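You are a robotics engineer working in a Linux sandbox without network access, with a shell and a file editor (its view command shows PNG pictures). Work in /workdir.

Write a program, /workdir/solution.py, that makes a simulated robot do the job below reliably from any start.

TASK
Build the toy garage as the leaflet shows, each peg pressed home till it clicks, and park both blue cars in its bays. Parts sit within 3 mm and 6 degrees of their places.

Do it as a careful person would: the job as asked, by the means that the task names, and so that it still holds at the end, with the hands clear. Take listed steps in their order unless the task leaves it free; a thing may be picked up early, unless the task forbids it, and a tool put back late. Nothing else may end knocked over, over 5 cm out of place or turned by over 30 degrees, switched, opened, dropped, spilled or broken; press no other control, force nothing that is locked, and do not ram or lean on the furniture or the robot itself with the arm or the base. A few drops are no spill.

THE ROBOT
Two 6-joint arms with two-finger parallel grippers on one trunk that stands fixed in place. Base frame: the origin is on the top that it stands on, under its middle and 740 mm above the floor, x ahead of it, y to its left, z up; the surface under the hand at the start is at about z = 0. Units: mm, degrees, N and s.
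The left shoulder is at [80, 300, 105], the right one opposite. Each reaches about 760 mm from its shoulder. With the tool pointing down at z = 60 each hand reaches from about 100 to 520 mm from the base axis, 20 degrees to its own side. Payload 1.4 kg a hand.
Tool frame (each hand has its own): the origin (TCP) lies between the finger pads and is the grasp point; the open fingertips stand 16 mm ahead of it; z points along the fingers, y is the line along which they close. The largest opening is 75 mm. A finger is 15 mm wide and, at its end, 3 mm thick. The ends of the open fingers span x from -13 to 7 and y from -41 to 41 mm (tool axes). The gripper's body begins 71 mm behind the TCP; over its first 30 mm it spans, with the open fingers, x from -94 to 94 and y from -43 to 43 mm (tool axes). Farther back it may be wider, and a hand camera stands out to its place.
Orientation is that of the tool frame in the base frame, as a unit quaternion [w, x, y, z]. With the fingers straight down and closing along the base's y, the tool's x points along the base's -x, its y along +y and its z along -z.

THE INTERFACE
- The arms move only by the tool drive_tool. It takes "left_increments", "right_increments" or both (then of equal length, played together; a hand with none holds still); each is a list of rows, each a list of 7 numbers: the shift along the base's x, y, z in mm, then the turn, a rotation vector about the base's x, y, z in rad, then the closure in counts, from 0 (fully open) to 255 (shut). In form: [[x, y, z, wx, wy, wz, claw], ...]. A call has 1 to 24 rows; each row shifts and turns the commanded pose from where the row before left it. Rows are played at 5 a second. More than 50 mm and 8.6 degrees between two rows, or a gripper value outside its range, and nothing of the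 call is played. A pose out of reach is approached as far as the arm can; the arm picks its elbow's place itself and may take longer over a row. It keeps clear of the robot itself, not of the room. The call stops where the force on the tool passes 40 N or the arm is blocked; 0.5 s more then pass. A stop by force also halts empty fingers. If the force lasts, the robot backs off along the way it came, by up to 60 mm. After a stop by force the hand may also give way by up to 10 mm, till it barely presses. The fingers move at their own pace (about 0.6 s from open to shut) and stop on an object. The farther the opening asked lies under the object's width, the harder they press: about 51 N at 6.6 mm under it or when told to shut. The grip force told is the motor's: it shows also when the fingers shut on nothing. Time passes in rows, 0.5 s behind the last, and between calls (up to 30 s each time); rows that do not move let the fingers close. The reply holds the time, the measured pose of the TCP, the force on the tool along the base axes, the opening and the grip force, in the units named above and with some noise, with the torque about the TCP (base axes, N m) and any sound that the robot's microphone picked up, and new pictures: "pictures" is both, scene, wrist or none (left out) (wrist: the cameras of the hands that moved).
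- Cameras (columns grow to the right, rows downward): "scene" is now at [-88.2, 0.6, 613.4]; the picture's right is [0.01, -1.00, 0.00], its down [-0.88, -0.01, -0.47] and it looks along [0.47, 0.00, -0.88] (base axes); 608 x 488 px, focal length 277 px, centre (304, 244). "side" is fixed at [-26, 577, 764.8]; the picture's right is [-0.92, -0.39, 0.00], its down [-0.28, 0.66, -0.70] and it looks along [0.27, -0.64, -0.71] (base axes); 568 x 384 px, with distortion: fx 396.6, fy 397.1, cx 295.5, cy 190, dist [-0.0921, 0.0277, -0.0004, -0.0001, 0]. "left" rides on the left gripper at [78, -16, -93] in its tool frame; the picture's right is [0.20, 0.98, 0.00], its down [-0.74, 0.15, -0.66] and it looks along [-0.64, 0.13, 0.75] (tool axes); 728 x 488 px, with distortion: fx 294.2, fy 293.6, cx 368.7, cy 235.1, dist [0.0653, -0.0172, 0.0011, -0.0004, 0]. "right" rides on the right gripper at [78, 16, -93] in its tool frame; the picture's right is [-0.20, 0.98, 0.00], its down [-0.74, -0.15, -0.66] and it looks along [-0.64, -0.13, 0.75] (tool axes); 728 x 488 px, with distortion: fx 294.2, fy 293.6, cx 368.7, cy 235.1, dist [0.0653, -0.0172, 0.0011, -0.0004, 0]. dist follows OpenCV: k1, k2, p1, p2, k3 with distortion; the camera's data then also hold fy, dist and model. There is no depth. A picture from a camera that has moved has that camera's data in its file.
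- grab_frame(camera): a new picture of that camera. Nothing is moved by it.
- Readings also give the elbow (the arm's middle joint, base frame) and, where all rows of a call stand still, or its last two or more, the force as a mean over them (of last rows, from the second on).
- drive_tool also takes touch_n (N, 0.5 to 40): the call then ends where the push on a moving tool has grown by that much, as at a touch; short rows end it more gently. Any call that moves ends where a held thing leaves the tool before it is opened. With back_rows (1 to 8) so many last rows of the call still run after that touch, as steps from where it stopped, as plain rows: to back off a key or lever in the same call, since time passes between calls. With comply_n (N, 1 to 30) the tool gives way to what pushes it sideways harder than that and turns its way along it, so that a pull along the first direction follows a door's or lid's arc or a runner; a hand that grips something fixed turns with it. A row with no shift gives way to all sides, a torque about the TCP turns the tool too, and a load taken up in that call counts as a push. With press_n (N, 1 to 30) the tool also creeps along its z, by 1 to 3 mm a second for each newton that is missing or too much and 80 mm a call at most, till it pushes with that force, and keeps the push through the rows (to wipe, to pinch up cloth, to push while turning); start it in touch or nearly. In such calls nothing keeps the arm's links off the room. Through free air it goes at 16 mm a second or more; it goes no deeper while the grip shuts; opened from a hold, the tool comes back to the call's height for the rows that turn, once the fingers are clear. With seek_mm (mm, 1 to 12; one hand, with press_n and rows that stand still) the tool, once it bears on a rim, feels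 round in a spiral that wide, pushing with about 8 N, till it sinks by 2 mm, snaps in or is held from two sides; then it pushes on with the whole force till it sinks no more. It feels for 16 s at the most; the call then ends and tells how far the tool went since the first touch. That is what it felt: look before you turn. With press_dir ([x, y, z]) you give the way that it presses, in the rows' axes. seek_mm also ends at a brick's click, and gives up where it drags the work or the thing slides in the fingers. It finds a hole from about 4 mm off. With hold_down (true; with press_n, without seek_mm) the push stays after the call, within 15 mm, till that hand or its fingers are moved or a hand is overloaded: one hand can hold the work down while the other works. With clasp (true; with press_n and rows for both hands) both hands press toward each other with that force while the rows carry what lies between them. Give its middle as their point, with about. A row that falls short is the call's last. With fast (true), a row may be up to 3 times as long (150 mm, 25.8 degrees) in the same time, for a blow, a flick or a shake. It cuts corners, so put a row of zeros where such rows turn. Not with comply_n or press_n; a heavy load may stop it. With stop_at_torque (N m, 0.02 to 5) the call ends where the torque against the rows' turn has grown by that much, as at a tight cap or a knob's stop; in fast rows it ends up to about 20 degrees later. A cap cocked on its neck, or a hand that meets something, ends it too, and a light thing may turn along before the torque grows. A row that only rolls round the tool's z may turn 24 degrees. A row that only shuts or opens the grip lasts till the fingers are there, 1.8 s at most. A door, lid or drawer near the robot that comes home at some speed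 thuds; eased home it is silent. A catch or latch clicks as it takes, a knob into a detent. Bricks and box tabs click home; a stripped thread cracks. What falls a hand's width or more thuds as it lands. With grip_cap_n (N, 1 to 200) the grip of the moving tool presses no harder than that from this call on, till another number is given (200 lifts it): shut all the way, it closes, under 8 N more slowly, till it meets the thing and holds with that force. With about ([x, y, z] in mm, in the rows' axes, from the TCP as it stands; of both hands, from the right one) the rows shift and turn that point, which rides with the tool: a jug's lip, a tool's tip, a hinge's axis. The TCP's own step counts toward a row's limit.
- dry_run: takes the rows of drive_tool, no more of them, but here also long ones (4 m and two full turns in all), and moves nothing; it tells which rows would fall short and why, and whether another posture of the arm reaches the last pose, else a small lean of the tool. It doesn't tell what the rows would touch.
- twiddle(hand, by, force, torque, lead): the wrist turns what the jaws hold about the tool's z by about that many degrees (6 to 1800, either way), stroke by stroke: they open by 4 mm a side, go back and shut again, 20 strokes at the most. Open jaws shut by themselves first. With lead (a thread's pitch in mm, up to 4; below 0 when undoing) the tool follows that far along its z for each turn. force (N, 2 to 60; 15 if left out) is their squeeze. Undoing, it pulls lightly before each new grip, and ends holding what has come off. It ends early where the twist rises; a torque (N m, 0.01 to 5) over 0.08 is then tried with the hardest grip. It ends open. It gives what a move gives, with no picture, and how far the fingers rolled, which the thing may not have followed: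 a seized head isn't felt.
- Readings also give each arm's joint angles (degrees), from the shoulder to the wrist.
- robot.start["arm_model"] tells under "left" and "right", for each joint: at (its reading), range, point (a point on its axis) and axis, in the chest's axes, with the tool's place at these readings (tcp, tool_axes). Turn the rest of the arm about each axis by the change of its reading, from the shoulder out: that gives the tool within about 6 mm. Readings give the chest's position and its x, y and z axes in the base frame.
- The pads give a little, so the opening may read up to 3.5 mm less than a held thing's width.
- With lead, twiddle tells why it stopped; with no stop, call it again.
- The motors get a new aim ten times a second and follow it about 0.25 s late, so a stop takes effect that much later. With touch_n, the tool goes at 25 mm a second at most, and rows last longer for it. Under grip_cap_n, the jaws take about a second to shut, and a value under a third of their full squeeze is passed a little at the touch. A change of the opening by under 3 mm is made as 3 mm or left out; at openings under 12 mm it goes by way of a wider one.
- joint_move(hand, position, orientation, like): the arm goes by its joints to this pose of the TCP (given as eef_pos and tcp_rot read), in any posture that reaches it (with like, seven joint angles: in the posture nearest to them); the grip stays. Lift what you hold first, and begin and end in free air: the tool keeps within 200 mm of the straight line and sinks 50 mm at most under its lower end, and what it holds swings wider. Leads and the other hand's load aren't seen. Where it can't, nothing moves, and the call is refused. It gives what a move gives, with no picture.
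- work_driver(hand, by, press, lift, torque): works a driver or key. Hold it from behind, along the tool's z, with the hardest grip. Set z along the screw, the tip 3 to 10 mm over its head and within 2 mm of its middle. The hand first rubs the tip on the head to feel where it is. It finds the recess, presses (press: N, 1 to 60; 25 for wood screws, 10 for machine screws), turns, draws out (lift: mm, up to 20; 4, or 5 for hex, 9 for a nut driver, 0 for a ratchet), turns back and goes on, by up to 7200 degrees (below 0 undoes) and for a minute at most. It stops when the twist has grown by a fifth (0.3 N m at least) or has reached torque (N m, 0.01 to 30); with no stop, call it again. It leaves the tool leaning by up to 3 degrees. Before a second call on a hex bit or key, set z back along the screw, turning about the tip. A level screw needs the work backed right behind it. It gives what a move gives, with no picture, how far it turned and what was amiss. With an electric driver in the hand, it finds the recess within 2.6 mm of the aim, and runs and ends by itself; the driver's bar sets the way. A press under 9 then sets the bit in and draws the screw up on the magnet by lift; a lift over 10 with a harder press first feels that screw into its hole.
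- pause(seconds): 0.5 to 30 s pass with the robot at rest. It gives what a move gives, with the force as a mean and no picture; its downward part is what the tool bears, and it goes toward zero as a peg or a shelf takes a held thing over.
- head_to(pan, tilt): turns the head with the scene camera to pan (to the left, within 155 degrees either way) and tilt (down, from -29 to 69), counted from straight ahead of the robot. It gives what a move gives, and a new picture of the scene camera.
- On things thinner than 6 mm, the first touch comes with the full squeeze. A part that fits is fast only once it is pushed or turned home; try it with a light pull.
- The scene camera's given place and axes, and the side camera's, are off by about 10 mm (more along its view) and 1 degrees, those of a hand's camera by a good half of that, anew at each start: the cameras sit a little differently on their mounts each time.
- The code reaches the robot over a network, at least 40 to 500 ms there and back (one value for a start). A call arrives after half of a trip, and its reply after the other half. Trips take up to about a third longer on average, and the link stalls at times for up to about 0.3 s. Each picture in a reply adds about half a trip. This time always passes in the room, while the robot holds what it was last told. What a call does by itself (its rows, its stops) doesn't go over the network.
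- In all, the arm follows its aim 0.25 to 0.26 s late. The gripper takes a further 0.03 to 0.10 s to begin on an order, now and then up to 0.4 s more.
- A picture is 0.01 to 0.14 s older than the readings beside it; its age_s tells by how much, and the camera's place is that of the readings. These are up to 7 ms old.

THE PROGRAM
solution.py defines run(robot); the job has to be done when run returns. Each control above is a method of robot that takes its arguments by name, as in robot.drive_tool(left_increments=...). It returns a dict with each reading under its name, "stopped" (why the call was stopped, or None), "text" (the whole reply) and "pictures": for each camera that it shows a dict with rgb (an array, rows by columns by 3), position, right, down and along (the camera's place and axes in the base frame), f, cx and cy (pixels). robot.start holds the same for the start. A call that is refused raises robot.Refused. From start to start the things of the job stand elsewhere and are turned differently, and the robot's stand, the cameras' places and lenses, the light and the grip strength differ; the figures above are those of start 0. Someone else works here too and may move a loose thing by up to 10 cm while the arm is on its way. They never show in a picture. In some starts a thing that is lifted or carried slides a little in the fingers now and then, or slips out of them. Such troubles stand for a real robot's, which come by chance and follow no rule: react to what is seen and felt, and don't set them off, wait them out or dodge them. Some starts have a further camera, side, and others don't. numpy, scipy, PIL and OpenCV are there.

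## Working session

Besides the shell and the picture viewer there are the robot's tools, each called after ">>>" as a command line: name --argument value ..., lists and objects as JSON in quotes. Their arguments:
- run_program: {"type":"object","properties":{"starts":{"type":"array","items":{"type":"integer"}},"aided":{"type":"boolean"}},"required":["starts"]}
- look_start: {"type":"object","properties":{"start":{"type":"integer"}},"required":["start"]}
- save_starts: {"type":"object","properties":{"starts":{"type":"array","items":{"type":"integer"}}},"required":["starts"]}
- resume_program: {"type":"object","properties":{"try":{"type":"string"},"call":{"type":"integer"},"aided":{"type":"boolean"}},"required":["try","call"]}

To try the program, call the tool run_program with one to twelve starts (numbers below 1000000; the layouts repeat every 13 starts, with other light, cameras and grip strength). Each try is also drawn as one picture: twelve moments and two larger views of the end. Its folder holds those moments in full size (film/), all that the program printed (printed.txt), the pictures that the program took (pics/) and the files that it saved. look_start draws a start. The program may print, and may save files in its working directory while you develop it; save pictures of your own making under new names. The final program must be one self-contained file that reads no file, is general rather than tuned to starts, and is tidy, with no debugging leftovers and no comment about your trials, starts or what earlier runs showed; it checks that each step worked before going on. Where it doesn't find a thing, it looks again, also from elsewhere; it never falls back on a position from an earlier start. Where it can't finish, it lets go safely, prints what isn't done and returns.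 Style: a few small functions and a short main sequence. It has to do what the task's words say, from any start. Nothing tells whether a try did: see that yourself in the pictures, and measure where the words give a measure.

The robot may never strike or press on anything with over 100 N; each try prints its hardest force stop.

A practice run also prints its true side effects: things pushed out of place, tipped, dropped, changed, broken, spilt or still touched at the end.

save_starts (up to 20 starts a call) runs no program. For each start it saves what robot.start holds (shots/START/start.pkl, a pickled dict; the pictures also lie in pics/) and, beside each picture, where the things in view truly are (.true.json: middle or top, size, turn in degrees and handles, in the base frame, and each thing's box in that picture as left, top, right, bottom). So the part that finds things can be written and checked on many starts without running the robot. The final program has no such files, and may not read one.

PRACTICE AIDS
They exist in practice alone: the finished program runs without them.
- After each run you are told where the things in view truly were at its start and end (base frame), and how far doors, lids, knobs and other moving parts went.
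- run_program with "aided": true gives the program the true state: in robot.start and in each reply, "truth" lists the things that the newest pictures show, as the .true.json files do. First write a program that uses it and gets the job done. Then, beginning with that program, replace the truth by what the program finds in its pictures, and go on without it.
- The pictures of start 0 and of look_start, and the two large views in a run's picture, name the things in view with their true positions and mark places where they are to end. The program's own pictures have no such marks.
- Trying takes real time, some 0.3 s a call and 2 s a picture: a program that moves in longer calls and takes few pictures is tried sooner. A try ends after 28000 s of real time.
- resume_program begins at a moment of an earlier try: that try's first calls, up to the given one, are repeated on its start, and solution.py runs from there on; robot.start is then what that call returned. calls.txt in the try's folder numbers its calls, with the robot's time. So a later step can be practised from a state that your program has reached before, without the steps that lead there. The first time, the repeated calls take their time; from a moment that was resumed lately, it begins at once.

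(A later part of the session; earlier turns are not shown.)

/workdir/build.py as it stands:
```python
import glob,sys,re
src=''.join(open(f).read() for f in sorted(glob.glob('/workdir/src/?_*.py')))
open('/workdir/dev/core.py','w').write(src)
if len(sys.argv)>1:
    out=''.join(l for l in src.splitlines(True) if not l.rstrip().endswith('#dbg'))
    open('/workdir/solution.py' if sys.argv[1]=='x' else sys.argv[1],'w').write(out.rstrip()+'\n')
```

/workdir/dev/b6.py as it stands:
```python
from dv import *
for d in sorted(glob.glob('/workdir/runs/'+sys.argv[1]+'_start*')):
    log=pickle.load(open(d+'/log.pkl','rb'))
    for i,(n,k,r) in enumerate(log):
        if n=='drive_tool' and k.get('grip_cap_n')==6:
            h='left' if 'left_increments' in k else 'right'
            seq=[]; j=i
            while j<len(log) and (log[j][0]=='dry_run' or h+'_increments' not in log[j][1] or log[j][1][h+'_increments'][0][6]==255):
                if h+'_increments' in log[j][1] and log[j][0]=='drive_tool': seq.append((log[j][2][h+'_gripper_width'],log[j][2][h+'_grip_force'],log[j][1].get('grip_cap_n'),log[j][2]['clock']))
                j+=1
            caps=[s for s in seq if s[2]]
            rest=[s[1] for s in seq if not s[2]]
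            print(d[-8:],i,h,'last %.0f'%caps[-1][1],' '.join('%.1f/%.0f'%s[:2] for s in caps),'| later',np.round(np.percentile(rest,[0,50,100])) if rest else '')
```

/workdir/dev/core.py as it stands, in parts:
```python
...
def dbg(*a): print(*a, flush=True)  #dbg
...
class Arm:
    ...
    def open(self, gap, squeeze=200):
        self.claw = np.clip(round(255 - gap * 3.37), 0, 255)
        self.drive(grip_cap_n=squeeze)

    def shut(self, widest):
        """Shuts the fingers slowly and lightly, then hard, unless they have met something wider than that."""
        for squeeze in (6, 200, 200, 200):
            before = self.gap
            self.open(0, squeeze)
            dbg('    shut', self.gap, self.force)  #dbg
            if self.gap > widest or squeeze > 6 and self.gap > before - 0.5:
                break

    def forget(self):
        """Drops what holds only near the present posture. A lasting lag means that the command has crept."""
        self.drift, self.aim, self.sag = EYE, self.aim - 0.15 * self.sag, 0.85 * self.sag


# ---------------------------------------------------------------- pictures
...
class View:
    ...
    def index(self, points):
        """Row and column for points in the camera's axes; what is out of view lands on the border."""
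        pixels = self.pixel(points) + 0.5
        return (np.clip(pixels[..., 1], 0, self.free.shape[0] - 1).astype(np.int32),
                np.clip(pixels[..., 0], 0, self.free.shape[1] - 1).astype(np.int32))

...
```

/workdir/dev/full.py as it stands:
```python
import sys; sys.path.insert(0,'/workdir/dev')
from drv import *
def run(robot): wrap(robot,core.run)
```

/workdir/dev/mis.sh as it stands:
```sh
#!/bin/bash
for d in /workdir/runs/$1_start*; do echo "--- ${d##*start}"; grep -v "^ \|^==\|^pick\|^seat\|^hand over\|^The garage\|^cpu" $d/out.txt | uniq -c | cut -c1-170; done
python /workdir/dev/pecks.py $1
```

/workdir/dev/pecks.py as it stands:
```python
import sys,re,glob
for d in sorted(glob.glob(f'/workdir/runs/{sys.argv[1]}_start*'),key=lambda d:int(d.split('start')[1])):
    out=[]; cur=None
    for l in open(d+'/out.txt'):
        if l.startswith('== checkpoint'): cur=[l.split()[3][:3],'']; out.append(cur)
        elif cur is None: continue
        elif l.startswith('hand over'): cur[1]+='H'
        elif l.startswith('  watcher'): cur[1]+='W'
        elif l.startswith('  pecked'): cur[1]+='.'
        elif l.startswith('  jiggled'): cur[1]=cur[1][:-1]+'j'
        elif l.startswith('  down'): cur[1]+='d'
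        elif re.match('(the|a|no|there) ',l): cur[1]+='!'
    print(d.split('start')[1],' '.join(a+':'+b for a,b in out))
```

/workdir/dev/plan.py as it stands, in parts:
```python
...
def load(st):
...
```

```bash
cd /workdir; grep -h "EXP\|^pick\|Error" runs/039_start*/out.txt
```

```text
pick railing [198.37  43.88   4.37] right (np.int64(24), np.int64(37)) [-0.   -0.01 -1.  ]
EXP same 23.4/6 ['22.7/48', '22.7/48']
EXP cap100 23.4/6 ['22.7/48', '22.7/48', '22.7/48']
EXP 250 23.4/7 ['22.7/48', '22.7/48']
EXP half 23.4/7 ['22.7/48', '22.7/48']
EXP atgap 23.4/7 ['23.7/2', '22.7/47']
EXP gap+4 23.4/7 ['27.5/0', '22.7/52', '22.7/52']
EXP gap+6 23.4/6 ['29.4/0', '22.7/52', '22.7/53']
EXP same 23.7/5 ['22.7/50', '22.7/51']
EXP cap100 23.7/5 ['22.7/48', '22.7/48', '22.7/48']
EXP 250 23.7/4 ['22.7/50', '22.7/50']
EXP half 23.7/4 ['22.7/51', '22.7/51']
EXP atgap 23.7/5 ['23.7/5', '22.7/50']
EXP gap+4 23.7/4 ['27.8/0', '22.7/53', '22.7/52']
EXP gap+6 23.7/5 ['29.8/0', '22.7/52', '22.7/52']
EXP same 23.4/8 ['22.7/52', '22.7/51']
EXP cap100 23.4/9 ['22.7/51', '22.7/52', '22.7/51']
EXP 250 23.7/4 ['22.7/51', '22.7/51']
EXP half 23.4/8 ['22.7/50', '22.7/51']
EXP atgap 23.4/9 ['23.4/9', '22.7/49']
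EXP gap+4 23.4/9 ['27.5/0', '22.7/52', '22.7/52']
EXP gap+6 23.4/8 ['29.4/0', '22.7/52', '22.7/51']
    raise SystemError
SystemError
pick railing [288.13 -70.38  15.95] left (np.int64(9), np.int64(22)) [ 0.  0. -1.]
EXP same 8.8/6 ['8.4/59', '8.4/59']
EXP cap100 8.6/40 ['8.6/40', '8.6/41', '8.6/40']
EXP 250 8.8/11 ['8.8/11', '8.8/10']
EXP half 8.8/7 ['8.6/34', '8.4/59']
EXP atgap 8.4/39 ['8.4/38', '8.4/39']
EXP gap+4 8.8/10 ['12.8/0', '8.4/59', '8.4/59']
EXP gap+6 8.4/41 ['14.4/0', '8.4/59', '8.4/59']
EXP same 8.6/23 ['8.6/23', '8.6/24']
EXP cap100 8.6/20 ['8.6/19', '8.4/42', '8.4/42']
EXP 250 8.6/21 ['8.6/22', '8.6/22']
EXP half 8.6/20 ['8.6/35', '8.4/59']
EXP atgap 8.6/23 ['9.4/0', '8.4/59']
EXP gap+4 8.6/23 ['12.6/0', '8.4/60', '8.4/59']
EXP gap+6 8.4/40 ['14.4/0', '8.4/59', '8.4/59']
EXP same 8.4/39 ['8.4/39', '8.4/39']
EXP cap100 8.6/22 ['8.6/21', '8.4/42', '8.4/42']
EXP 250 8.6/22 ['8.6/22', '8.6/22']
EXP half 8.6/19 ['8.4/42', '8.4/42']
EXP atgap 8.6/38 ['9.0/0', '8.4/59']
EXP gap+4 8.6/23 ['12.6/0', '8.4/59', '8.4/59']
EXP gap+6 8.6/23 ['14.6/0', '8.4/59', '8.4/59']
    raise SystemError
SystemError
```

```bash
cd /workdir/tmp; cat > e.py <<'E'
s=open('../src/c_arm.py').read()
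a=s.index('    def shut(self, widest):'); b=s.index('    def forget(self):')
s=s[:a]+'''    def shut(self, widest):
        """Shuts the fingers slowly and lightly, then hard, unless they have met something wider than that."""
        self.open(0, 6)
        dbg('    soft', self.gap, self.force)  #dbg
        if self.gap < 12:  # on so thin a thing, the squeeze only rises by way of a wider opening
            self.open(self.gap + 4)
        for _ in range(3 * (self.gap < widest)):
            before = self.gap
            self.open(0)
            dbg('    shut', self.gap, self.force)  #dbg
            if self.gap > before - 0.5:
                break

'''+s[b:]
open('../src/c_arm.py','w').write(s)
E
python e.py; cd ..; python build.py; grep -n "3 \* (self.gap" dev/core.py; python -c "
import numpy as np; print(list(range(3*(np.float64(3)<np.int64(5)))), list(range(3*(3.0<np.int64(2)))))"; cp dev/full.py solution.py
```

```text
549:        for _ in range(3 * (self.gap < widest)):
[0, 1, 2] []
```

>>> run_program --starts '[119,120,121,122,123,124,125,126,127,128]' --aided true

```text
start 119: the program ran to its end; ended at 1923 s after 1488 calls; force stops 0; side effects: none; picture: runs/040_start119/film.png
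truly, at the start (base frame, mm): garage base middle [393.0, 190.0, 12.0], turned -98.0 degrees; parking deck middle [400.0, 490.0, 25.0], turned -90.0 degrees; mini coupe middle [240.0, -50.0, 17.0], turned -90.0 degrees; mini coupe middle [263.0, -195.0, 17.0], turned -32.0 degrees; fuel pump middle [385.0, -121.0, 12.0], turned -178.0 degrees; fuel pump middle [412.0, -214.0, 13.0], turned 94.0 degrees; pillar middle [465.0, -18.0, 45.0], turned -90.0 degrees; pillar middle [465.0, -76.0, 45.0], turned -90.0 degrees; pillar middle [465.0, -134.0, 45.0], turned -90.0 degrees; pillar middle [465.0, -192.0, 45.0], turned -90.0 degrees; garage ramp middle [252.0, 516.0, 28.0], turned -77.0 degrees; lamp post middle [400.0, -18.0, 38.0], turned -90.0 degrees; lamp post middle [400.0, -76.0, 38.0], turned -90.0 degrees; parking sign middle [330.0, -192.0, 36.0], turned -90.0 degrees; railing middle [202.0, 40.0, 5.0], turned -1.0 degrees; railing middle [220.0, -126.0, 9.0], turned 100.0 degrees
truly, at the end (base frame, mm): garage base middle [392.0, 191.0, 12.0], turned -98.0 degrees; parking deck middle [401.0, 250.0, 95.0], turned -99.0 degrees; mini coupe middle [434.0, 245.0, 103.0], turned -97.0 degrees; mini coupe middle [368.0, 255.0, 103.0], turned -97.0 degrees; fuel pump middle [404.0, 275.0, 37.0], turned 82.0 degrees; fuel pump middle [397.0, 227.0, 37.0], turned -99.0 degrees; pillar middle [477.0, 302.0, 55.0], turned -8.0 degrees; pillar middle [459.0, 181.0, 55.0], turned -8.0 degrees; pillar middle [342.0, 321.0, 55.0], turned -9.0 degrees; pillar middle [325.0, 201.0, 55.0], turned -9.0 degrees; garage ramp middle [381.0, 115.0, 55.0], turned -98.0 degrees; lamp post middle [451.0, 306.0, 124.0], turned -8.0 degrees; lamp post middle [370.0, 318.0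, 124.0], turned -8.0 degrees; parking sign middle [410.0, 312.0, 122.0], turned 81.0 degrees; railing middle [330.0, 261.0, 102.0], turned 82.0 degrees; railing middle [472.0, 240.0, 102.0], turned -99.0 degrees

start 120: the program ran to its end; ended at 2575 s after 1833 calls; force stops 0; side effects: none; picture: runs/040_start120/film.png
truly, at the start (base frame, mm): garage base middle [322.0, 212.0, 12.0], turned -16.0 degrees; parking deck middle [378.0, 489.0, 25.0], turned -90.0 degrees; mini coupe middle [221.0, -19.0, 17.0], turned -102.0 degrees; mini coupe middle [240.0, -155.0, 17.0], turned -90.0 degrees; fuel pump middle [391.0, -142.0, 12.0], turned -166.0 degrees; fuel pump middle [400.0, -192.0, 27.0], turned -90.0 degrees; pillar middle [465.0, -18.0, 45.0], turned -90.0 degrees; pillar middle [465.0, -76.0, 45.0], turned -90.0 degrees; pillar middle [465.0, -134.0, 45.0], turned -90.0 degrees; pillar middle [465.0, -192.0, 45.0], turned -90.0 degrees; garage ramp middle [233.0, 489.0, 45.0], turned -90.0 degrees; lamp post middle [400.0, -18.0, 38.0], turned -90.0 degrees; lamp post middle [400.0, -76.0, 38.0], turned -90.0 degrees; parking sign middle [330.0, -192.0, 36.0], turned -90.0 degrees; railing middle [330.0, -12.0, 9.0], turned 162.0 degrees; railing middle [295.0, -129.0, 9.0], turned 93.0 degrees
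truly, at the end (base frame, mm): garage base middle [321.0, 211.0, 12.0], turned -16.0 degrees; parking deck middle [261.0, 228.0, 95.0], turned -16.0 degrees; mini coupe middle [253.0, 195.0, 103.0], turned -16.0 degrees; mini coupe middle [270.0, 261.0, 103.0], turned -15.0 degrees; fuel pump middle [285.0, 221.0, 37.0], turned 164.0 degrees; fuel pump middle [239.0, 234.0, 37.0], turned 164.0 degrees; pillar middle [339.0, 276.0, 55.0], turned -15.0 degrees; pillar middle [303.0, 145.0, 55.0], turned 75.0 degrees; pillar middle [222.0, 309.0, 55.0], turned -105.0 degrees; pillar middle [185.0, 178.0, 55.0], turned -106.0 degrees; garage ramp middle [395.0, 191.0, 55.0], turned -15.0 degrees; lamp post middle [191.0, 205.0, 124.0], turned -107.0 degrees; lamp post middle [213.0, 284.0, 124.0], turned 74.0 degrees; parking sign middle [202.0, 245.0, 122.0], turned 164.0 degrees; railing middle [281.0, 297.0, 102.0], turned -15.0 degrees; railing middle [242.0, 159.0, 102.0], turned 164.0 degrees

start 121: the program ran to its end; ended at 1783 s after 1400 calls; force stops 0; side effects: none; picture: runs/040_start121/film.png
truly, at the start (base frame, mm): garage base middle [302.0, 201.0, 12.0], turned -90.0 degrees; parking deck middle [379.0, 479.0, 25.0], turned -90.0 degrees; mini coupe middle [240.0, -50.0, 17.0], turned -90.0 degrees; mini coupe middle [287.0, -126.0, 17.0], turned -93.0 degrees; fuel pump middle [363.0, -5.0, 12.0], turned 68.0 degrees; fuel pump middle [369.0, -116.0, 12.0], turned 88.0 degrees; pillar middle [465.0, -18.0, 45.0], turned -90.0 degrees; pillar middle [465.0, -76.0, 45.0], turned -90.0 degrees; pillar middle [465.0, -134.0, 45.0], turned -90.0 degrees; pillar middle [465.0, -192.0, 45.0], turned -90.0 degrees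; garage ramp middle [234.0, 479.0, 45.0], turned -90.0 degrees; lamp post middle [400.0, -18.0, 38.0], turned -90.0 degrees; lamp post middle [400.0, -76.0, 38.0], turned -90.0 degrees; parking sign middle [330.0, -192.0, 36.0], turned -90.0 degrees; railing middle [335.0, -96.0, 9.0], turned 85.0 degrees; railing middle [66.0, -144.0, 5.0], turned 70.0 degrees
truly, at the end (base frame, mm): garage base middle [301.0, 201.0, 12.0], turned -89.0 degrees; parking deck middle [300.0, 262.0, 95.0], turned -89.0 degrees; mini coupe middle [334.0, 264.0, 103.0], turned -90.0 degrees; mini coupe middle [266.0, 263.0, 103.0], turned -88.0 degrees; fuel pump middle [300.0, 286.0, 37.0], turned 90.0 degrees; fuel pump middle [301.0, 238.0, 37.0], turned -89.0 degrees; pillar middle [369.0, 202.0, 55.0], turned -179.0 degrees; pillar middle [368.0, 324.0, 55.0], turned -180.0 degrees; pillar middle [233.0, 200.0, 55.0], turned -90.0 degrees; pillar middle [232.0, 322.0, 55.0], turned -89.0 degrees; garage ramp middle [302.0, 125.0, 55.0], turned -89.0 degrees; lamp post middle [258.0, 324.0, 124.0], turned -180.0 degrees; lamp post middle [340.0, 325.0, 124.0], turned 0.0 degrees; parking sign middle [299.0, 324.0, 122.0], turned -90.0 degrees; railing middle [228.0, 261.0, 102.0], turned 91.0 degrees; railing middle [372.0, 263.0, 102.0], turned 90.0 degrees

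start 122: the program ran to its end; ended at 1091 s after 846 calls; force stops 0; side effects: none; picture: runs/040_start122/film.png
truly, at the start (base frame, mm): garage base middle [311.0, 198.0, 12.0], turned -176.0 degrees; parking deck middle [384.0, 490.0, 25.0], turned 83.0 degrees; mini coupe middle [240.0, -50.0, 17.0], turned -90.0 degrees; mini coupe middle [246.0, -187.0, 17.0], turned 11.0 degrees; fuel pump middle [277.0, 41.0, 8.0], turned -106.0 degrees; fuel pump middle [315.0, -155.0, 12.0], turned -86.0 degrees; pillar middle [465.0, -18.0, 45.0], turned -90.0 degrees; pillar middle [465.0, -76.0, 45.0], turned -90.0 degrees; pillar middle [465.0, -134.0, 45.0], turned -90.0 degrees; pillar middle [465.0, -192.0, 45.0], turned -90.0 degrees; garage ramp middle [228.0, 510.0, 45.0], turned -85.0 degrees; lamp post middle [400.0, -18.0, 38.0], turned -90.0 degrees; lamp post middle [400.0, -76.0, 38.0], turned -90.0 degrees; parking sign middle [330.0, -192.0, 36.0], turned -90.0 degrees; railing middle [342.0, -70.0, 16.0], turned -90.0 degrees; railing middle [294.0, -70.0, 16.0], turned -90.0 degrees
truly, at the end (base frame, mm): garage base middle [310.0, 197.0, 12.0], turned -176.0 degrees; parking deck middle [371.0, 202.0, 95.0], turned -176.0 degrees; mini coupe middle [240.0, -50.0, 17.0], turned -90.0 degrees; mini coupe middle [246.0, -194.0, 17.0], turned 8.0 degrees; fuel pump middle [347.0, 200.0, 37.0], turned 4.0 degrees; fuel pump middle [395.0, 203.0, 37.0], turned 4.0 degrees; pillar middle [437.0, 138.0, 55.0], turned -176.0 degrees; pillar middle [427.0, 274.0, 55.0], turned -86.0 degrees; pillar middle [315.0, 130.0, 55.0], turned -86.0 degrees; pillar middle [306.0, 265.0, 55.0], turned -86.0 degrees; garage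 ramp middle [234.0, 192.0, 55.0], turned -176.0 degrees; lamp post middle [400.0, -18.0, 38.0], turned -90.0 degrees; lamp post middle [400.0, -76.0, 38.0], turned -90.0 degrees; parking sign middle [330.0, -192.0, 36.0], turned -90.0 degrees; railing middle [342.0, -70.0, 16.0], turned -90.0 degrees; railing middle [294.0, -70.0, 16.0], turned -90.0 degrees

start 123: the program ran to its end; ended at 1558 s after 1301 calls; force stops 0; side effects: none; picture: runs/040_start123/film.png
truly, at the start (base frame, mm): garage base middle [297.0, 262.0, 12.0], turned -95.0 degrees; parking deck middle [354.0, 547.0, 25.0], turned -7.0 degrees; mini coupe middle [190.0, 0.0, 17.0], turned -90.0 degrees; mini coupe middle [0.0, -114.0, 13.0], turned 8.0 degrees; fuel pump middle [266.0, 52.0, 12.0], turned -81.0 degrees; fuel pump middle [350.0, -142.0, 27.0], turned -90.0 degrees; pillar middle [415.0, 32.0, 45.0], turned -90.0 degrees; pillar middle [415.0, -26.0, 45.0], turned -90.0 degrees; pillar middle [415.0, -84.0, 45.0], turned -90.0 degrees; pillar middle [415.0, -142.0, 45.0], turned -90.0 degrees; garage ramp middle [198.0, 586.0, 28.0], turned -87.0 degrees; lamp post middle [350.0, 32.0, 38.0], turned -90.0 degrees; lamp post middle [350.0, -26.0, 38.0], turned -90.0 degrees; parking sign middle [280.0, -142.0, 36.0], turned -90.0 degrees; railing middle [367.0, 101.0, 5.0], turned 14.0 degrees; railing middle [202.0, -107.0, 9.0], turned 114.0 degrees
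truly, at the end (base frame, mm): garage base middle [296.0, 262.0, 12.0], turned -95.0 degrees; parking deck middle [301.0, 323.0, 95.0], turned -95.0 degrees; mini coupe middle [268.0, 327.0, 103.0], turned -96.0 degrees; mini coupe middle [334.0, 320.0, 103.0], turned -94.0 degrees; fuel pump middle [303.0, 347.0, 37.0], turned 85.0 degrees; pillar middle [374.0, 378.0, 55.0], turned 85.0 degrees; pillar middle [364.0, 257.0, 55.0], turned 86.0 degrees; pillar middle [238.0, 390.0, 55.0], turned 85.0 degrees; pillar middle [228.0, 268.0, 55.0], turned 86.0 degrees; garage ramp middle [290.0, 186.0, 55.0], turned -94.0 degrees; lamp post middle [266.0, 388.0, 124.0], turned -5.0 degrees; lamp post middle [348.0, 381.0, 124.0], turned -5.0 degrees; parking sign middle [307.0, 385.0, 122.0], turned 85.0 degrees; railing middle [229.0, 329.0, 102.0], turned -95.0 degrees; railing middle [373.0, 316.0, 102.0], turned 84.0 degrees; deck tray middle [289.0, 540.0, 7.0], turned -92.0 degrees

start 124: the program ran to its end; ended at 2655 s after 1784 calls; force stops 0; side effects: none; picture: runs/040_start124/film.png
truly, at the start (base frame, mm): garage base middle [241.0, 129.0, 12.0], turned -177.0 degrees; parking deck middle [383.0, 416.0, 25.0], turned -83.0 degrees; mini coupe middle [240.0, -100.0, 17.0], turned -90.0 degrees; mini coupe middle [174.0, -176.0, 13.0], turned -86.0 degrees; fuel pump middle [380.0, -167.0, 12.0], turned 173.0 degrees; fuel pump middle [372.0, -245.0, 12.0], turned 180.0 degrees; pillar middle [465.0, -68.0, 45.0], turned -90.0 degrees; pillar middle [465.0, -126.0, 45.0], turned -90.0 degrees; pillar middle [465.0, -184.0, 45.0], turned -90.0 degrees; pillar middle [465.0, -242.0, 45.0], turned -90.0 degrees; garage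 ramp middle [239.0, 396.0, 45.0], turned -83.0 degrees; lamp post middle [400.0, -68.0, 38.0], turned -90.0 degrees; lamp post middle [400.0, -126.0, 38.0], turned -90.0 degrees; parking sign middle [330.0, -242.0, 36.0], turned -90.0 degrees; railing middle [348.0, -209.0, 9.0], turned -2.0 degrees; railing middle [294.0, -120.0, 16.0], turned -90.0 degrees
truly, at the end (base frame, mm): garage base middle [241.0, 129.0, 12.0], turned -177.0 degrees; parking deck middle [302.0, 132.0, 95.0], turned -178.0 degrees; mini coupe middle [303.0, 98.0, 103.0], turned -178.0 degrees; mini coupe middle [301.0, 165.0, 103.0], turned -178.0 degrees; fuel pump middle [278.0, 131.0, 37.0], turned -177.0 degrees; fuel pump middle [326.0, 133.0, 37.0], turned 3.0 degrees; pillar middle [360.0, 203.0, 55.0], turned -87.0 degrees; pillar middle [244.0, 61.0, 55.0], turned -178.0 degrees; pillar middle [366.0, 67.0, 55.0], turned -87.0 degrees; pillar middle [238.0, 197.0, 55.0], turned 93.0 degrees; garage ramp middle [165.0, 125.0, 55.0], turned -177.0 degrees; lamp post middle [366.0, 93.0, 124.0], turned -177.0 degrees; lamp post middle [362.0, 175.0, 124.0], turned -178.0 degrees; parking sign middle [364.0, 134.0, 122.0], turned -178.0 degrees; railing middle [299.0, 204.0, 102.0], turned -177.0 degrees; railing middle [305.0, 60.0, 102.0], turned 3.0 degrees

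start 125: the program ran to its end; ended at 2496 s after 1793 calls; force stops 0; side effects: none; picture: runs/040_start125/film.png
truly, at the start (base frame, mm): garage base middle [297.0, 231.0, 12.0], turned 161.0 degrees; parking deck middle [400.0, 490.0, 25.0], turned -90.0 degrees; mini coupe middle [240.0, -50.0, 17.0], turned -90.0 degrees; mini coupe middle [240.0, -155.0, 17.0], turned -90.0 degrees; fuel pump middle [334.0, -131.0, 12.0], turned 97.0 degrees; fuel pump middle [424.0, 52.0, 8.0], turned -132.0 degrees; pillar middle [465.0, -18.0, 45.0], turned -90.0 degrees; pillar middle [465.0, -76.0, 45.0], turned -90.0 degrees; pillar middle [465.0, -134.0, 45.0], turned -90.0 degrees; pillar middle [465.0, -192.0, 45.0], turned -90.0 degrees; garage ramp middle [260.0, 473.0, 28.0], turned 74.0 degrees; lamp post middle [400.0, -18.0, 38.0], turned -90.0 degrees; lamp post middle [400.0, -76.0, 38.0], turned -90.0 degrees; parking sign middle [330.0, -192.0, 36.0], turned -90.0 degrees; railing middle [199.0, 54.0, 5.0], turned -1.0 degrees; railing middle [142.0, -156.0, 5.0], turned 138.0 degrees
truly, at the end (base frame, mm): garage base middle [296.0, 232.0, 12.0], turned 161.0 degrees; parking deck middle [353.0, 212.0, 95.0], turned 161.0 degrees; mini coupe middle [364.0, 243.0, 103.0], turned 161.0 degrees; mini coupe middle [341.0, 180.0, 103.0], turned 161.0 degrees; fuel pump middle [377.0, 204.0, 37.0], turned -19.0 degrees; fuel pump middle [331.0, 220.0, 37.0], turned -21.0 degrees; pillar middle [434.0, 256.0, 55.0], turned -19.0 degrees; pillar middle [389.0, 127.0, 55.0], turned 160.0 degrees; pillar middle [319.0, 296.0, 55.0], turned 70.0 degrees; pillar middle [274.0, 167.0, 55.0], turned -109.0 degrees; garage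 ramp middle [224.0, 257.0, 55.0], turned 161.0 degrees; lamp post middle [425.0, 230.0, 124.0], turned -19.0 degrees; lamp post middle [398.0, 153.0, 124.0], turned 71.0 degrees; parking sign middle [412.0, 191.0, 122.0], turned -19.0 degrees; railing middle [377.0, 280.0, 102.0], turned 161.0 degrees; railing middle [330.0, 144.0, 102.0], turned 161.0 degrees

start 126: the program ran to its end; ended at 1530 s after 1179 calls; force stops 0; side effects: none; picture: runs/040_start126/film.png
truly, at the start (base frame, mm): garage base middle [220.0, -85.0, 12.0], turned -166.0 degrees; parking deck middle [372.0, 169.0, 25.0], turned -93.0 degrees; mini coupe middle [234.0, -312.0, 17.0], turned -151.0 degrees; mini coupe middle [240.0, -455.0, 17.0], turned -90.0 degrees; fuel pump middle [400.0, -434.0, 27.0], turned -90.0 degrees; fuel pump middle [383.0, -481.0, 12.0], turned 35.0 degrees; pillar middle [465.0, -318.0, 45.0], turned -90.0 degrees; pillar middle [465.0, -376.0, 45.0], turned -90.0 degrees; pillar middle [465.0, -434.0, 45.0], turned -90.0 degrees; pillar middle [465.0, -492.0, 45.0], turned -90.0 degrees; garage ramp middle [227.0, 176.0, 45.0], turned -93.0 degrees; lamp post middle [400.0, -318.0, 38.0], turned -90.0 degrees; lamp post middle [400.0, -376.0, 38.0], turned -90.0 degrees; parking sign middle [330.0, -492.0, 36.0], turned -90.0 degrees; railing middle [320.0, -429.0, 9.0], turned -123.0 degrees; railing middle [126.0, -441.0, 5.0], turned 49.0 degrees
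truly, at the end (base frame, mm): garage base middle [220.0, -85.0, 12.0], turned -166.0 degrees; parking deck middle [279.0, -70.0, 95.0], turned -166.0 degrees; mini coupe middle [286.0, -103.0, 103.0], turned -166.0 degrees; mini coupe middle [272.0, -37.0, 103.0], turned -166.0 degrees; fuel pump middle [303.0, -65.0, 37.0], turned 13.0 degrees; fuel pump middle [256.0, -76.0, 37.0], turned -167.0 degrees; pillar middle [323.0, 10.0, 55.0], turned -76.0 degrees; pillar middle [204.0, -19.0, 55.0], turned -167.0 degrees; pillar middle [355.0, -122.0, 55.0], turned -167.0 degrees; pillar middle [236.0, -151.0, 55.0], turned 104.0 degrees; garage ramp middle [146.0, -103.0, 55.0], turned -166.0 degrees; lamp post middle [330.0, -15.0, 124.0], turned -77.0 degrees; lamp post middle [349.0, -95.0, 124.0], turned 104.0 degrees; parking sign middle [339.0, -55.0, 122.0], turned 14.0 degrees; railing middle [262.0, 0.0, 102.0], turned -166.0 degrees; railing middle [296.0, -140.0, 102.0], turned -166.0 degrees

start 127: the program ran to its end; ended at 1780 s after 1296 calls; force stops 0; side effects: none; picture: runs/040_start127/film.png
truly, at the start (base frame, mm): garage base middle [333.0, 193.0, 12.0], turned 86.0 degrees; parking deck middle [380.0, 491.0, 25.0], turned -172.0 degrees; mini coupe middle [233.0, -36.0, 17.0], turned -136.0 degrees; mini coupe middle [68.0, -142.0, 13.0], turned 126.0 degrees; fuel pump middle [376.0, -143.0, 12.0], turned 85.0 degrees; fuel pump middle [414.0, -168.0, 12.0], turned -63.0 degrees; pillar middle [465.0, -18.0, 45.0], turned -90.0 degrees; pillar middle [465.0, -76.0, 45.0], turned -90.0 degrees; pillar middle [465.0, -134.0, 45.0], turned -90.0 degrees; pillar middle [465.0, -192.0, 45.0], turned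 -90.0 degrees; garage ramp middle [255.0, 489.0, 45.0], turned -90.0 degrees; lamp post middle [400.0, -18.0, 38.0], turned -90.0 degrees; lamp post middle [400.0, -76.0, 38.0], turned -90.0 degrees; parking sign middle [330.0, -192.0, 36.0], turned -90.0 degrees; railing middle [346.0, -15.0, 9.0], turned 157.0 degrees; railing middle [278.0, -121.0, 9.0], turned 143.0 degrees
truly, at the end (base frame, mm): garage base middle [333.0, 190.0, 12.0], turned 85.0 degrees; parking deck middle [328.0, 130.0, 95.0], turned 85.0 degrees; mini coupe middle [361.0, 127.0, 103.0], turned 85.0 degrees; mini coupe middle [293.0, 133.0, 103.0], turned 85.0 degrees; fuel pump middle [330.0, 154.0, 37.0], turned 85.0 degrees; fuel pump middle [326.0, 106.0, 37.0], turned 85.0 degrees; pillar middle [401.0, 185.0, 55.0], turned 175.0 degrees; pillar middle [266.0, 196.0, 55.0], turned -95.0 degrees; pillar middle [255.0, 75.0, 55.0], turned 175.0 degrees; pillar middle [390.0, 63.0, 55.0], turned -6.0 degrees; garage ramp middle [340.0, 267.0, 55.0], turned 85.0 degrees; lamp post middle [363.0, 65.0, 124.0], turned -94.0 degrees; lamp post middle [281.0, 72.0, 124.0], turned 174.0 degrees; parking sign middle [322.0, 68.0, 122.0], turned -95.0 degrees; railing middle [256.0, 137.0, 102.0], turned -95.0 degrees; railing middle [399.0, 124.0, 102.0], turned -95.0 degrees

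start 128: the program ran to its end; ended at 2125 s after 1478 calls; force stops 0; side effects: none; picture: runs/040_start128/film.png
truly, at the start (base frame, mm): garage base middle [265.0, -189.0, 12.0], turned 82.0 degrees; parking deck middle [400.0, 90.0, 25.0], turned -90.0 degrees; mini coupe middle [240.0, -450.0, 17.0], turned -90.0 degrees; mini coupe middle [46.0, -577.0, 13.0], turned -137.0 degrees; fuel pump middle [260.0, -362.0, 8.0], turned 91.0 degrees; fuel pump middle [362.0, -535.0, 12.0], turned 145.0 degrees; pillar middle [465.0, -418.0, 45.0], turned -90.0 degrees; pillar middle [465.0, -476.0, 45.0], turned -90.0 degrees; pillar middle [465.0, -534.0, 45.0], turned -90.0 degrees; pillar middle [465.0, -592.0, 45.0], turned -90.0 degrees; garage ramp middle [243.0, 96.0, 28.0], turned -89.0 degrees; lamp post middle [400.0, -418.0, 38.0], turned -90.0 degrees; lamp post middle [400.0, -476.0, 38.0], turned -90.0 degrees; parking sign middle [330.0, -592.0, 36.0], turned -90.0 degrees; railing middle [360.0, -440.0, 9.0], turned 100.0 degrees; railing middle [127.0, -459.0, 5.0], turned -47.0 degrees
truly, at the end (base frame, mm): garage base middle [264.0, -189.0, 12.0], turned 82.0 degrees; parking deck middle [255.0, -250.0, 95.0], turned 82.0 degrees; mini coupe middle [289.0, -254.0, 103.0], turned 81.0 degrees; mini coupe middle [223.0, -245.0, 103.0], turned 81.0 degrees; fuel pump middle [253.0, -273.0, 37.0], turned 82.0 degrees; fuel pump middle [259.0, -226.0, 37.0], turned -98.0 degrees; pillar middle [315.0, -320.0, 55.0], turned -98.0 degrees; pillar middle [332.0, -199.0, 55.0], turned -8.0 degrees; pillar middle [197.0, -180.0, 55.0], turned -98.0 degrees; pillar middle [180.0, -300.0, 55.0], turned 82.0 degrees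; garage ramp middle [275.0, -114.0, 55.0], turned 82.0 degrees; lamp post middle [287.0, -317.0, 124.0], turned -98.0 degrees; lamp post middle [206.0, -306.0, 124.0], turned -98.0 degrees; parking sign middle [247.0, -311.0, 122.0], turned -97.0 degrees; railing middle [327.0, -260.0, 102.0], turned -98.0 degrees; railing middle [184.0, -240.0, 102.0], turned -98.0 degrees
```

```bash
cd /workdir; bash dev/mis.sh 040; cd dev; python b6.py 040 | awk '$5<44'
```

```text
--- 119
      1 a car stands askew
      1 a railing is not where it was
      1 the left hand has met something
      1 a railing is not where it was
--- 120
      1 a pump is not where it was
      1 the right arm cannot reach so far
      1 the left arm was stopped: stopped in row 7 (left hand): the held thing left the tool; the commanded pose is now the measured one
      2 a lamp is not where it was
--- 121
      1 a lamp is not where it was
      1 the left hand has met something
      1 a lamp is not where it was
--- 122
      1 a sign is not where it was
      8 the left arm cannot go that way
      1 Giving up: the left arm cannot go that way. Not in place: sign, lamp, lamp, car, car, railing, railing
      3 the left arm cannot go that way
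--- 123
--- 124
      1 a pillar cannot be seated as it is held
      1 a car stands askew
      3 a car is not where it was
      1 a car cannot be seated as it is held
      1 a car stands askew
--- 125
      1 the left hand has met something
      1 a ramp cannot be seated as it is held
      1 a ramp does not go home
--- 126
--- 127
      1 a pump is not where it was
      1 a railing is not where it was
--- 128
119 pum:H.d pum:H.d pil:jd pil:j.d pil:.d pil:HHH.d dec:W.d ram:HH.d sig:.d lam:.d lam:.d car:. car:.! car:W. rai:! rai:! rai:! rai:HWjjd.d rai:H.d
120 pum:! pum:HW.d pum:HHH.d pil:.d pil:HH.d pil:HH.d pil:jj! pil:Wjjd dec:! dec:Wj.d ram:HH.d sig:HH.d lam:! lam:! lam:HW.d lam:HH.d car:. car:. rai:H.d rai:H.d
121 pum:H.d pum:HH.d pil:.d pil:.d pil:.d pil:HH.d dec:W.d ram:.d sig:HH.d lam:! lam:W.d lam:! lam:! lam:HW.d car:. car:. rai:H.d rai:H.d
122 pum:H.d pum:H.d pil:jd pil:jd pil:jjW.d pil:HHj.d dec:HW.d ram:.d sig:!!!!!!!!!!!!
123 pum:.d pum:H.d pil:.d pil:.d pil:.d pil:HH.d dec:W.d ram:HHj.d sig:.d lam:.d lam:.d car:. car:. rai:HjjW.d rai:H.d
124 pum:H.d pum:Hjd pil:HH! pil:W.d pil:.d pil:.d pil:HHH.d dec:Wjd ram:jjd sig:HH.d lam:.d lam:.d car:.! car:! car:! car:W. car:! car:HH! car:W.! car:W. rai:.d rai:Hjd
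125 pum:H.d pum:Hj.d pil:jd pil:! pil:HHWjd pil:.d pil:HH.d dec:W.d ram:H! ram:HHWjjjjjj! ram:W.d sig:HH.d lam:.d lam:jd car:. car:HH. rai:H.d rai:H.d
126 pum:.d pum:Hjd pil:.d pil:jd pil:.d pil:.d dec:W.d ram:jjWjd sig:.d lam:.d lam:.d car:. car:H. rai:HH.d rai:HjjW.d
127 pum:! pum:HW.d pum:H.d pil:jjd pil:.d pil:.d pil:.d dec:W.d ram:.d sig:jd lam:.d lam:jd car:. car:HH. rai:! rai:HW.d rai:H.d
128 pum:HH.d pum:HH.d pil:.d pil:.d pil:.d pil:HH.d dec:HHW.d ram:H.d sig:.d lam:.d lam:.d car:. car:. rai:HH.d rai:HHjd
start119 625 left last 28 9.6/28 | later 
start119 1214 left last 0 0.0/0 | later 
start119 1284 left last 5 9.0/5 | later 
start119 1433 left last 34 8.3/34 | later 
start120 879 left last 8 9.9/8 | later 
start120 925 left last 32 9.5/32 | later 
start120 1689 left last 8 8.7/8 | later 
start120 1784 left last 38 8.0/38 | later 
start121 615 left last 31 9.6/31 | later 
start121 799 left last 10 3.6/10 | later 
start121 1250 left last 8 8.6/8 | later 
start121 1347 left last 22 8.6/22 | later 
start122 647 left last 21 9.6/21 | later 
start122 681 right last 8 9.8/8 | later 
start123 579 left last 42 9.6/42 | later 
start123 1099 left last 5 9.0/5 | later 
start123 1248 left last 35 8.4/35 | later 
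start124 771 left last 19 9.6/19 | later 
start124 971 left last 8 4.0/8 | later 
start124 1642 left last 37 8.2/37 | later 
start124 1731 left last 37 8.2/37 | later 
start125 701 left last 33 9.4/33 | later 
start125 1655 left last 7 8.8/7 | later 
start125 1742 left last 5 9.0/5 | later 
start126 470 left last 6 9.9/6 | later 
start126 638 right last 9 3.9/9 | later 
start126 987 right last 8 8.8/8 | later 
start126 1083 left last 6 8.8/6 | later 
start127 574 left last 34 9.5/34 | later 
start127 695 right last 7 3.9/7 | later 
start127 1135 left last 8 9.0/8 | later 
start127 1245 left last 6 9.0/6 | later 
start128 721 right last 9 9.9/9 | later 
start128 753 left last 26 9.5/26 | later 
start128 787 right last 6 9.9/6 | later 
start128 941 right last 9 3.8/9 | later 
start128 1278 right last 6 8.8/6 | later 
start128 1409 right last 34 8.5/34 | later 
```

```bash
cd /workdir; awk '/checkpoint.*sign/{n++} n>=1' runs/040_start122/out.txt | cut -c1-220 | head -90; python - <<'E'
import pickle
log=pickle.load(open('/workdir/runs/040_start122/log.pkl','rb'))
for i in range(790,847):
    n,k,r=log[i]
    if n=='dry_run':
        if 'short' in r['text']: print(i,r['text'][:400].replace('\n',' '))
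    else: print(i,n,[(a,len(b)) for a,b in k.items() if 'incr' in a],r['left_eef_pos'],r['left_joint angles'],r['right_eef_pos'])
E
```

```text
== checkpoint 788 sign cpu 99 clock 1039.7
pick sign [ 318.8  -194.57   35.27] left (np.int64(13), np.int64(26)) [ 0.5   0.   -0.87]
  open 43.4 26
    [796] look left [-1.96  1.98  2.88  0.27 -0.01  0.33] car:0.77/186 sign:1.00/40 railing:0.98/62 tray:0.90/31
      track sign [0.91 0.84 0.84 0.68 0.56] [ 0.03 -0.   -0.19  0.   -0.02 -0.  ]
  line [-2.46  2.93  8.5  -0.06 -0.63 -0.03] [ 0.  -3.5  0.2]
    [800] look left [-0.69 -0.79  2.17 -0.72 -0.08 -0.43] car:0.84/88 sign:1.00/25 railing:0.99/81
      track sign [0.93 0.86 0.86 0.72 0.48] [ 0.22  0.36 -0.03 -0.03  0.02 -0.07]
  line [-2.1   0.69  2.78 -0.09 -0.59 -0.08] [ 0.3 -4.1 -0.1]
  at grasp [-1.58  1.32 -0.62  0.15  1.22 -0.53] [-0.3  2.8 -0.6]
    soft 19.4 [-1.1  3.1 -0.4]
    shut 18.7 [0.  2.5 0.5]
    shut 18.5 [-0.8  2.4 -1. ]
  gap 18.5 13 [-0.8  2.4 -1. ]
a sign is not where it was
the left arm cannot go that way
the left arm cannot go that way
the left arm cannot go that way
the left arm cannot go that way
the left arm cannot go that way
the left arm cannot go that way
the left arm cannot go that way
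the left arm cannot go that way
Giving up: the left arm cannot go that way. Not in place: sign, lamp, lamp, car, car, railing, railing
the left arm cannot go that way
the left arm cannot go that way
the left arm cannot go that way
cpu 104.954209033 846
790 drive_tool [('left_increments', 1)] [253.5, 191.8, 125.7] [24.7, -4.9, 0.0, 108.7, 74.0, 91.8, 30.9] [307.5, -300.3, 322.2]
792 drive_tool [('left_increments', 24)] [302.2, -179.2, 89.0] [75.5, 58.2, 0.0, 35.4, 74.2, 117.7, -75.5] [307.5, -300.3, 322.2]
794 drive_tool [('left_increments', 6)] [292.2, -196.9, 91.8] [77.4, 61.7, 0.0, 29.1, 80.9, 119.1, -101.4] [307.5, -300.3, 322.2]
796 drive_tool [('left_increments', 1)] [292.1, -197.1, 91.8] [77.5, 61.8, 0.0, 29.0, 80.9, 119.2, -101.6] [307.5, -300.3, 322.3]
798 drive_tool [('left_increments', 15)] [314.4, -198.5, 44.7] [75.2, 60.9, 0.0, 41.8, 67.6, 119.4, -104.4] [307.5, -300.3, 322.3]
800 drive_tool [('left_increments', 1)] [314.5, -198.4, 44.7] [75.2, 60.9, 0.0, 41.8, 67.6, 119.4, -104.4] [307.5, -300.3, 322.3]
802 drive_tool [('left_increments', 6)] [312.7, -200.6, 55.8] [75.2, 59.9, 0.0, 41.1, 68.4, 118.5, -104.9] [307.6, -300.3, 322.3]
804 drive_tool [('left_increments', 6)] [311.8, -197.4, 58.8] [75.2, 60.0, 0.0, 40.0, 70.3, 118.6, -104.9] [307.6, -300.3, 322.3]
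806 drive_tool [('left_increments', 8)] [321.3, -196.2, 33.8] [74.3, 59.4, 0.0, 47.2, 62.7, 119.0, -106.3] [307.6, -300.3, 322.3]
808 drive_tool [('left_increments', 6)] [320.6, -196.0, 36.9] [74.8, 59.5, 0.0, 47.1, 62.7, 120.9, -105.2] [307.6, -300.3, 322.3]
810 drive_tool [('left_increments', 6)] [320.3, -196.2, 36.6] [74.9, 59.5, 0.0, 47.1, 62.7, 120.8, -105.2] [307.6, -300.3, 322.3]
812 drive_tool [('left_increments', 6)] [317.3, -198.0, 37.1] [75.2, 59.5, 0.0, 47.0, 62.7, 120.9, -105.2] [307.6, -300.3, 322.3]
814 drive_tool [('left_increments', 2)] [318.5, -197.3, 37.1] [75.1, 59.5, 0.0, 47.1, 62.7, 120.9, -105.2] [307.6, -300.3, 322.3]
816 drive_tool [('left_increments', 1)] [318.4, -197.1, 37.3] [75.1, 59.5, 0.0, 47.0, 62.8, 120.9, -105.2] [307.6, -300.2, 322.3]
818 drive_tool [('left_increments', 1)] [318.4, -197.2, 37.4] [75.1, 59.6, 0.0, 46.9, 62.8, 120.9, -105.2] [307.6, -300.2, 322.3]
820 drive_tool [('left_increments', 1)] [318.4, -197.3, 37.5] [75.1, 59.6, 0.0, 46.9, 62.8, 120.9, -105.2] [307.6, -300.2, 322.3]
822 drive_tool [('left_increments', 1)] [318.4, -197.4, 37.6] [75.1, 59.6, 0.0, 46.9, 62.8, 120.9, -105.2] [307.6, -300.2, 322.3]
824 drive_tool [('left_increments', 15)] [287.1, -200.0, 83.4] [78.4, 59.1, 0.0, 36.9, 75.1, 121.0, -101.7] [307.6, -300.2, 322.4]
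825 left hand would fall short: row 8 (row 8: the arm would meet the other arm; short by 7.0 mm and 1.0 degrees; no clear posture reaches the last pose from here; it does with the tool turned by [0.0, -15.0, 2.0] degrees about the base axes)
826 left hand would fall short: row 8 (row 8: the arm would meet the other arm; short by 7.0 mm and 1.0 degrees; no clear posture reaches the last pose from here; it does with the tool turned by [0.0, -15.0, 2.0] degrees about the base axes)
827 left hand would fall short: row 8 (row 8: the arm would meet the other arm; short by 7.0 mm and 1.0 degrees; no clear posture reaches the last pose from here; it does with the tool turned by [0.0, -15.0, 2.0] degrees about the base axes)
828 left hand would fall short: row 8 (row 8: the arm would meet the other arm; short by 7.0 mm and 1.0 degrees; no clear posture reaches the last pose from here; it does with the tool turned by [0.0, -15.0, 2.0] degrees about the base axes)
829 left hand would fall short: row 8 (row 8: the arm would meet the other arm; short by 7.0 mm and 1.0 degrees; no clear posture reaches the last pose from here; it does with the tool turned by [0.0, -15.0, 2.0] degrees about the base axes)
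830 left hand would fall short: row 8 (row 8: the arm would meet the other arm; short by 7.0 mm and 1.0 degrees; no clear posture reaches the last pose from here; it does with the tool turned by [0.0, -15.0, 2.0] degrees about the base axes)
831 left hand would fall short: row 8 (row 8: the arm would meet the other arm; short by 7.0 mm and 1.0 degrees; no clear posture reaches the last pose from here; it does with the tool turned by [0.0, -15.0, 2.0] degrees about the base axes)
832 left hand would fall short: row 8 (row 8: the arm would meet the other arm; short by 7.0 mm and 1.0 degrees; no clear posture reaches the last pose from here; it does with the tool turned by [0.0, -15.0, 2.0] degrees about the base axes)
833 left hand would fall short: row 8 (row 8: the arm would meet the other arm; short by 7.0 mm and 1.0 degrees; no clear posture reaches the last pose from here; it does with the tool turned by [0.0, -15.0, 2.0] degrees about the base axes)
834 left hand would fall short: row 8 (row 8: the arm would meet the other arm; short by 7.0 mm and 1.0 degrees; no clear posture reaches the last pose from here; it does with the tool turned by [0.0, -15.0, 2.0] degrees about the base axes)
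835 left hand would fall short: row 8 (row 8: the arm would meet the other arm; short by 7.0 mm and 1.0 degrees; no clear posture reaches the last pose from here; it does with the tool turned by [0.0, -15.0, 2.0] degrees about the base axes)
836 left hand would fall short: row 8 (row 8: the arm would meet the other arm; short by 7.0 mm and 1.0 degrees; no clear posture reaches the last pose from here; it does with the tool turned by [0.0, -15.0, 2.0] degrees about the base axes)
837 left hand would fall short: row 8 (row 8: the arm would meet the other arm; short by 7.0 mm and 1.0 degrees; no clear posture reaches the last pose from here; it does with the tool turned by [0.0, -15.0, 2.0] degrees about the base axes)
838 left hand would fall short: row 8 (row 8: the arm would meet the other arm; short by 7.0 mm and 1.0 degrees; no clear posture reaches the last pose from here; it does with the tool turned by [0.0, -15.0, 2.0] degrees about the base axes)
839 left hand would fall short: row 8 (row 8: the arm would meet the other arm; short by 7.0 mm and 1.0 degrees; no clear posture reaches the last pose from here; it does with the tool turned by [0.0, -15.0, 2.0] degrees about the base axes)
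840 left hand would fall short: row 8 (row 8: the arm would meet the other arm; short by 7.0 mm and 1.0 degrees; no clear posture reaches the last pose from here; it does with the tool turned by [0.0, -15.0, 2.0] degrees about the base axes)
841 left hand would fall short: row 8 (row 8: the arm would meet the other arm; short by 7.0 mm and 1.0 degrees; no clear posture reaches the last pose from here; it does with the tool turned by [0.0, -15.0, 2.0] degrees about the base axes)
842 left hand would fall short: row 8 (row 8: the arm would meet the other arm; short by 7.0 mm and 1.0 degrees; no clear posture reaches the last pose from here; it does with the tool turned by [0.0, -15.0, 2.0] degrees about the base axes)
843 left hand would fall short: row 8 (row 8: the arm would meet the other arm; short by 7.0 mm and 1.0 degrees; no clear posture reaches the last pose from here; it does with the tool turned by [0.0, -15.0, 2.0] degrees about the base axes)
844 left hand would fall short: row 8 (row 8: the arm would meet the other arm; short by 7.0 mm and 1.0 degrees; no clear posture reaches the last pose from here; it does with the tool turned by [0.0, -15.0, 2.0] degrees about the base axes)
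845 left hand would fall short: row 8 (row 8: the arm would meet the other arm; short by 7.0 mm and 1.0 degrees; no clear posture reaches the last pose from here; it does with the tool turned by [0.0, -15.0, 2.0] degrees about the base axes)
846 left hand would fall short: row 8 (row 8: the arm would meet the other arm; short by 7.0 mm and 1.0 degrees; no clear posture reaches the last pose from here; it does with the tool turned by [0.0, -15.0, 2.0] degrees about the base axes)
```

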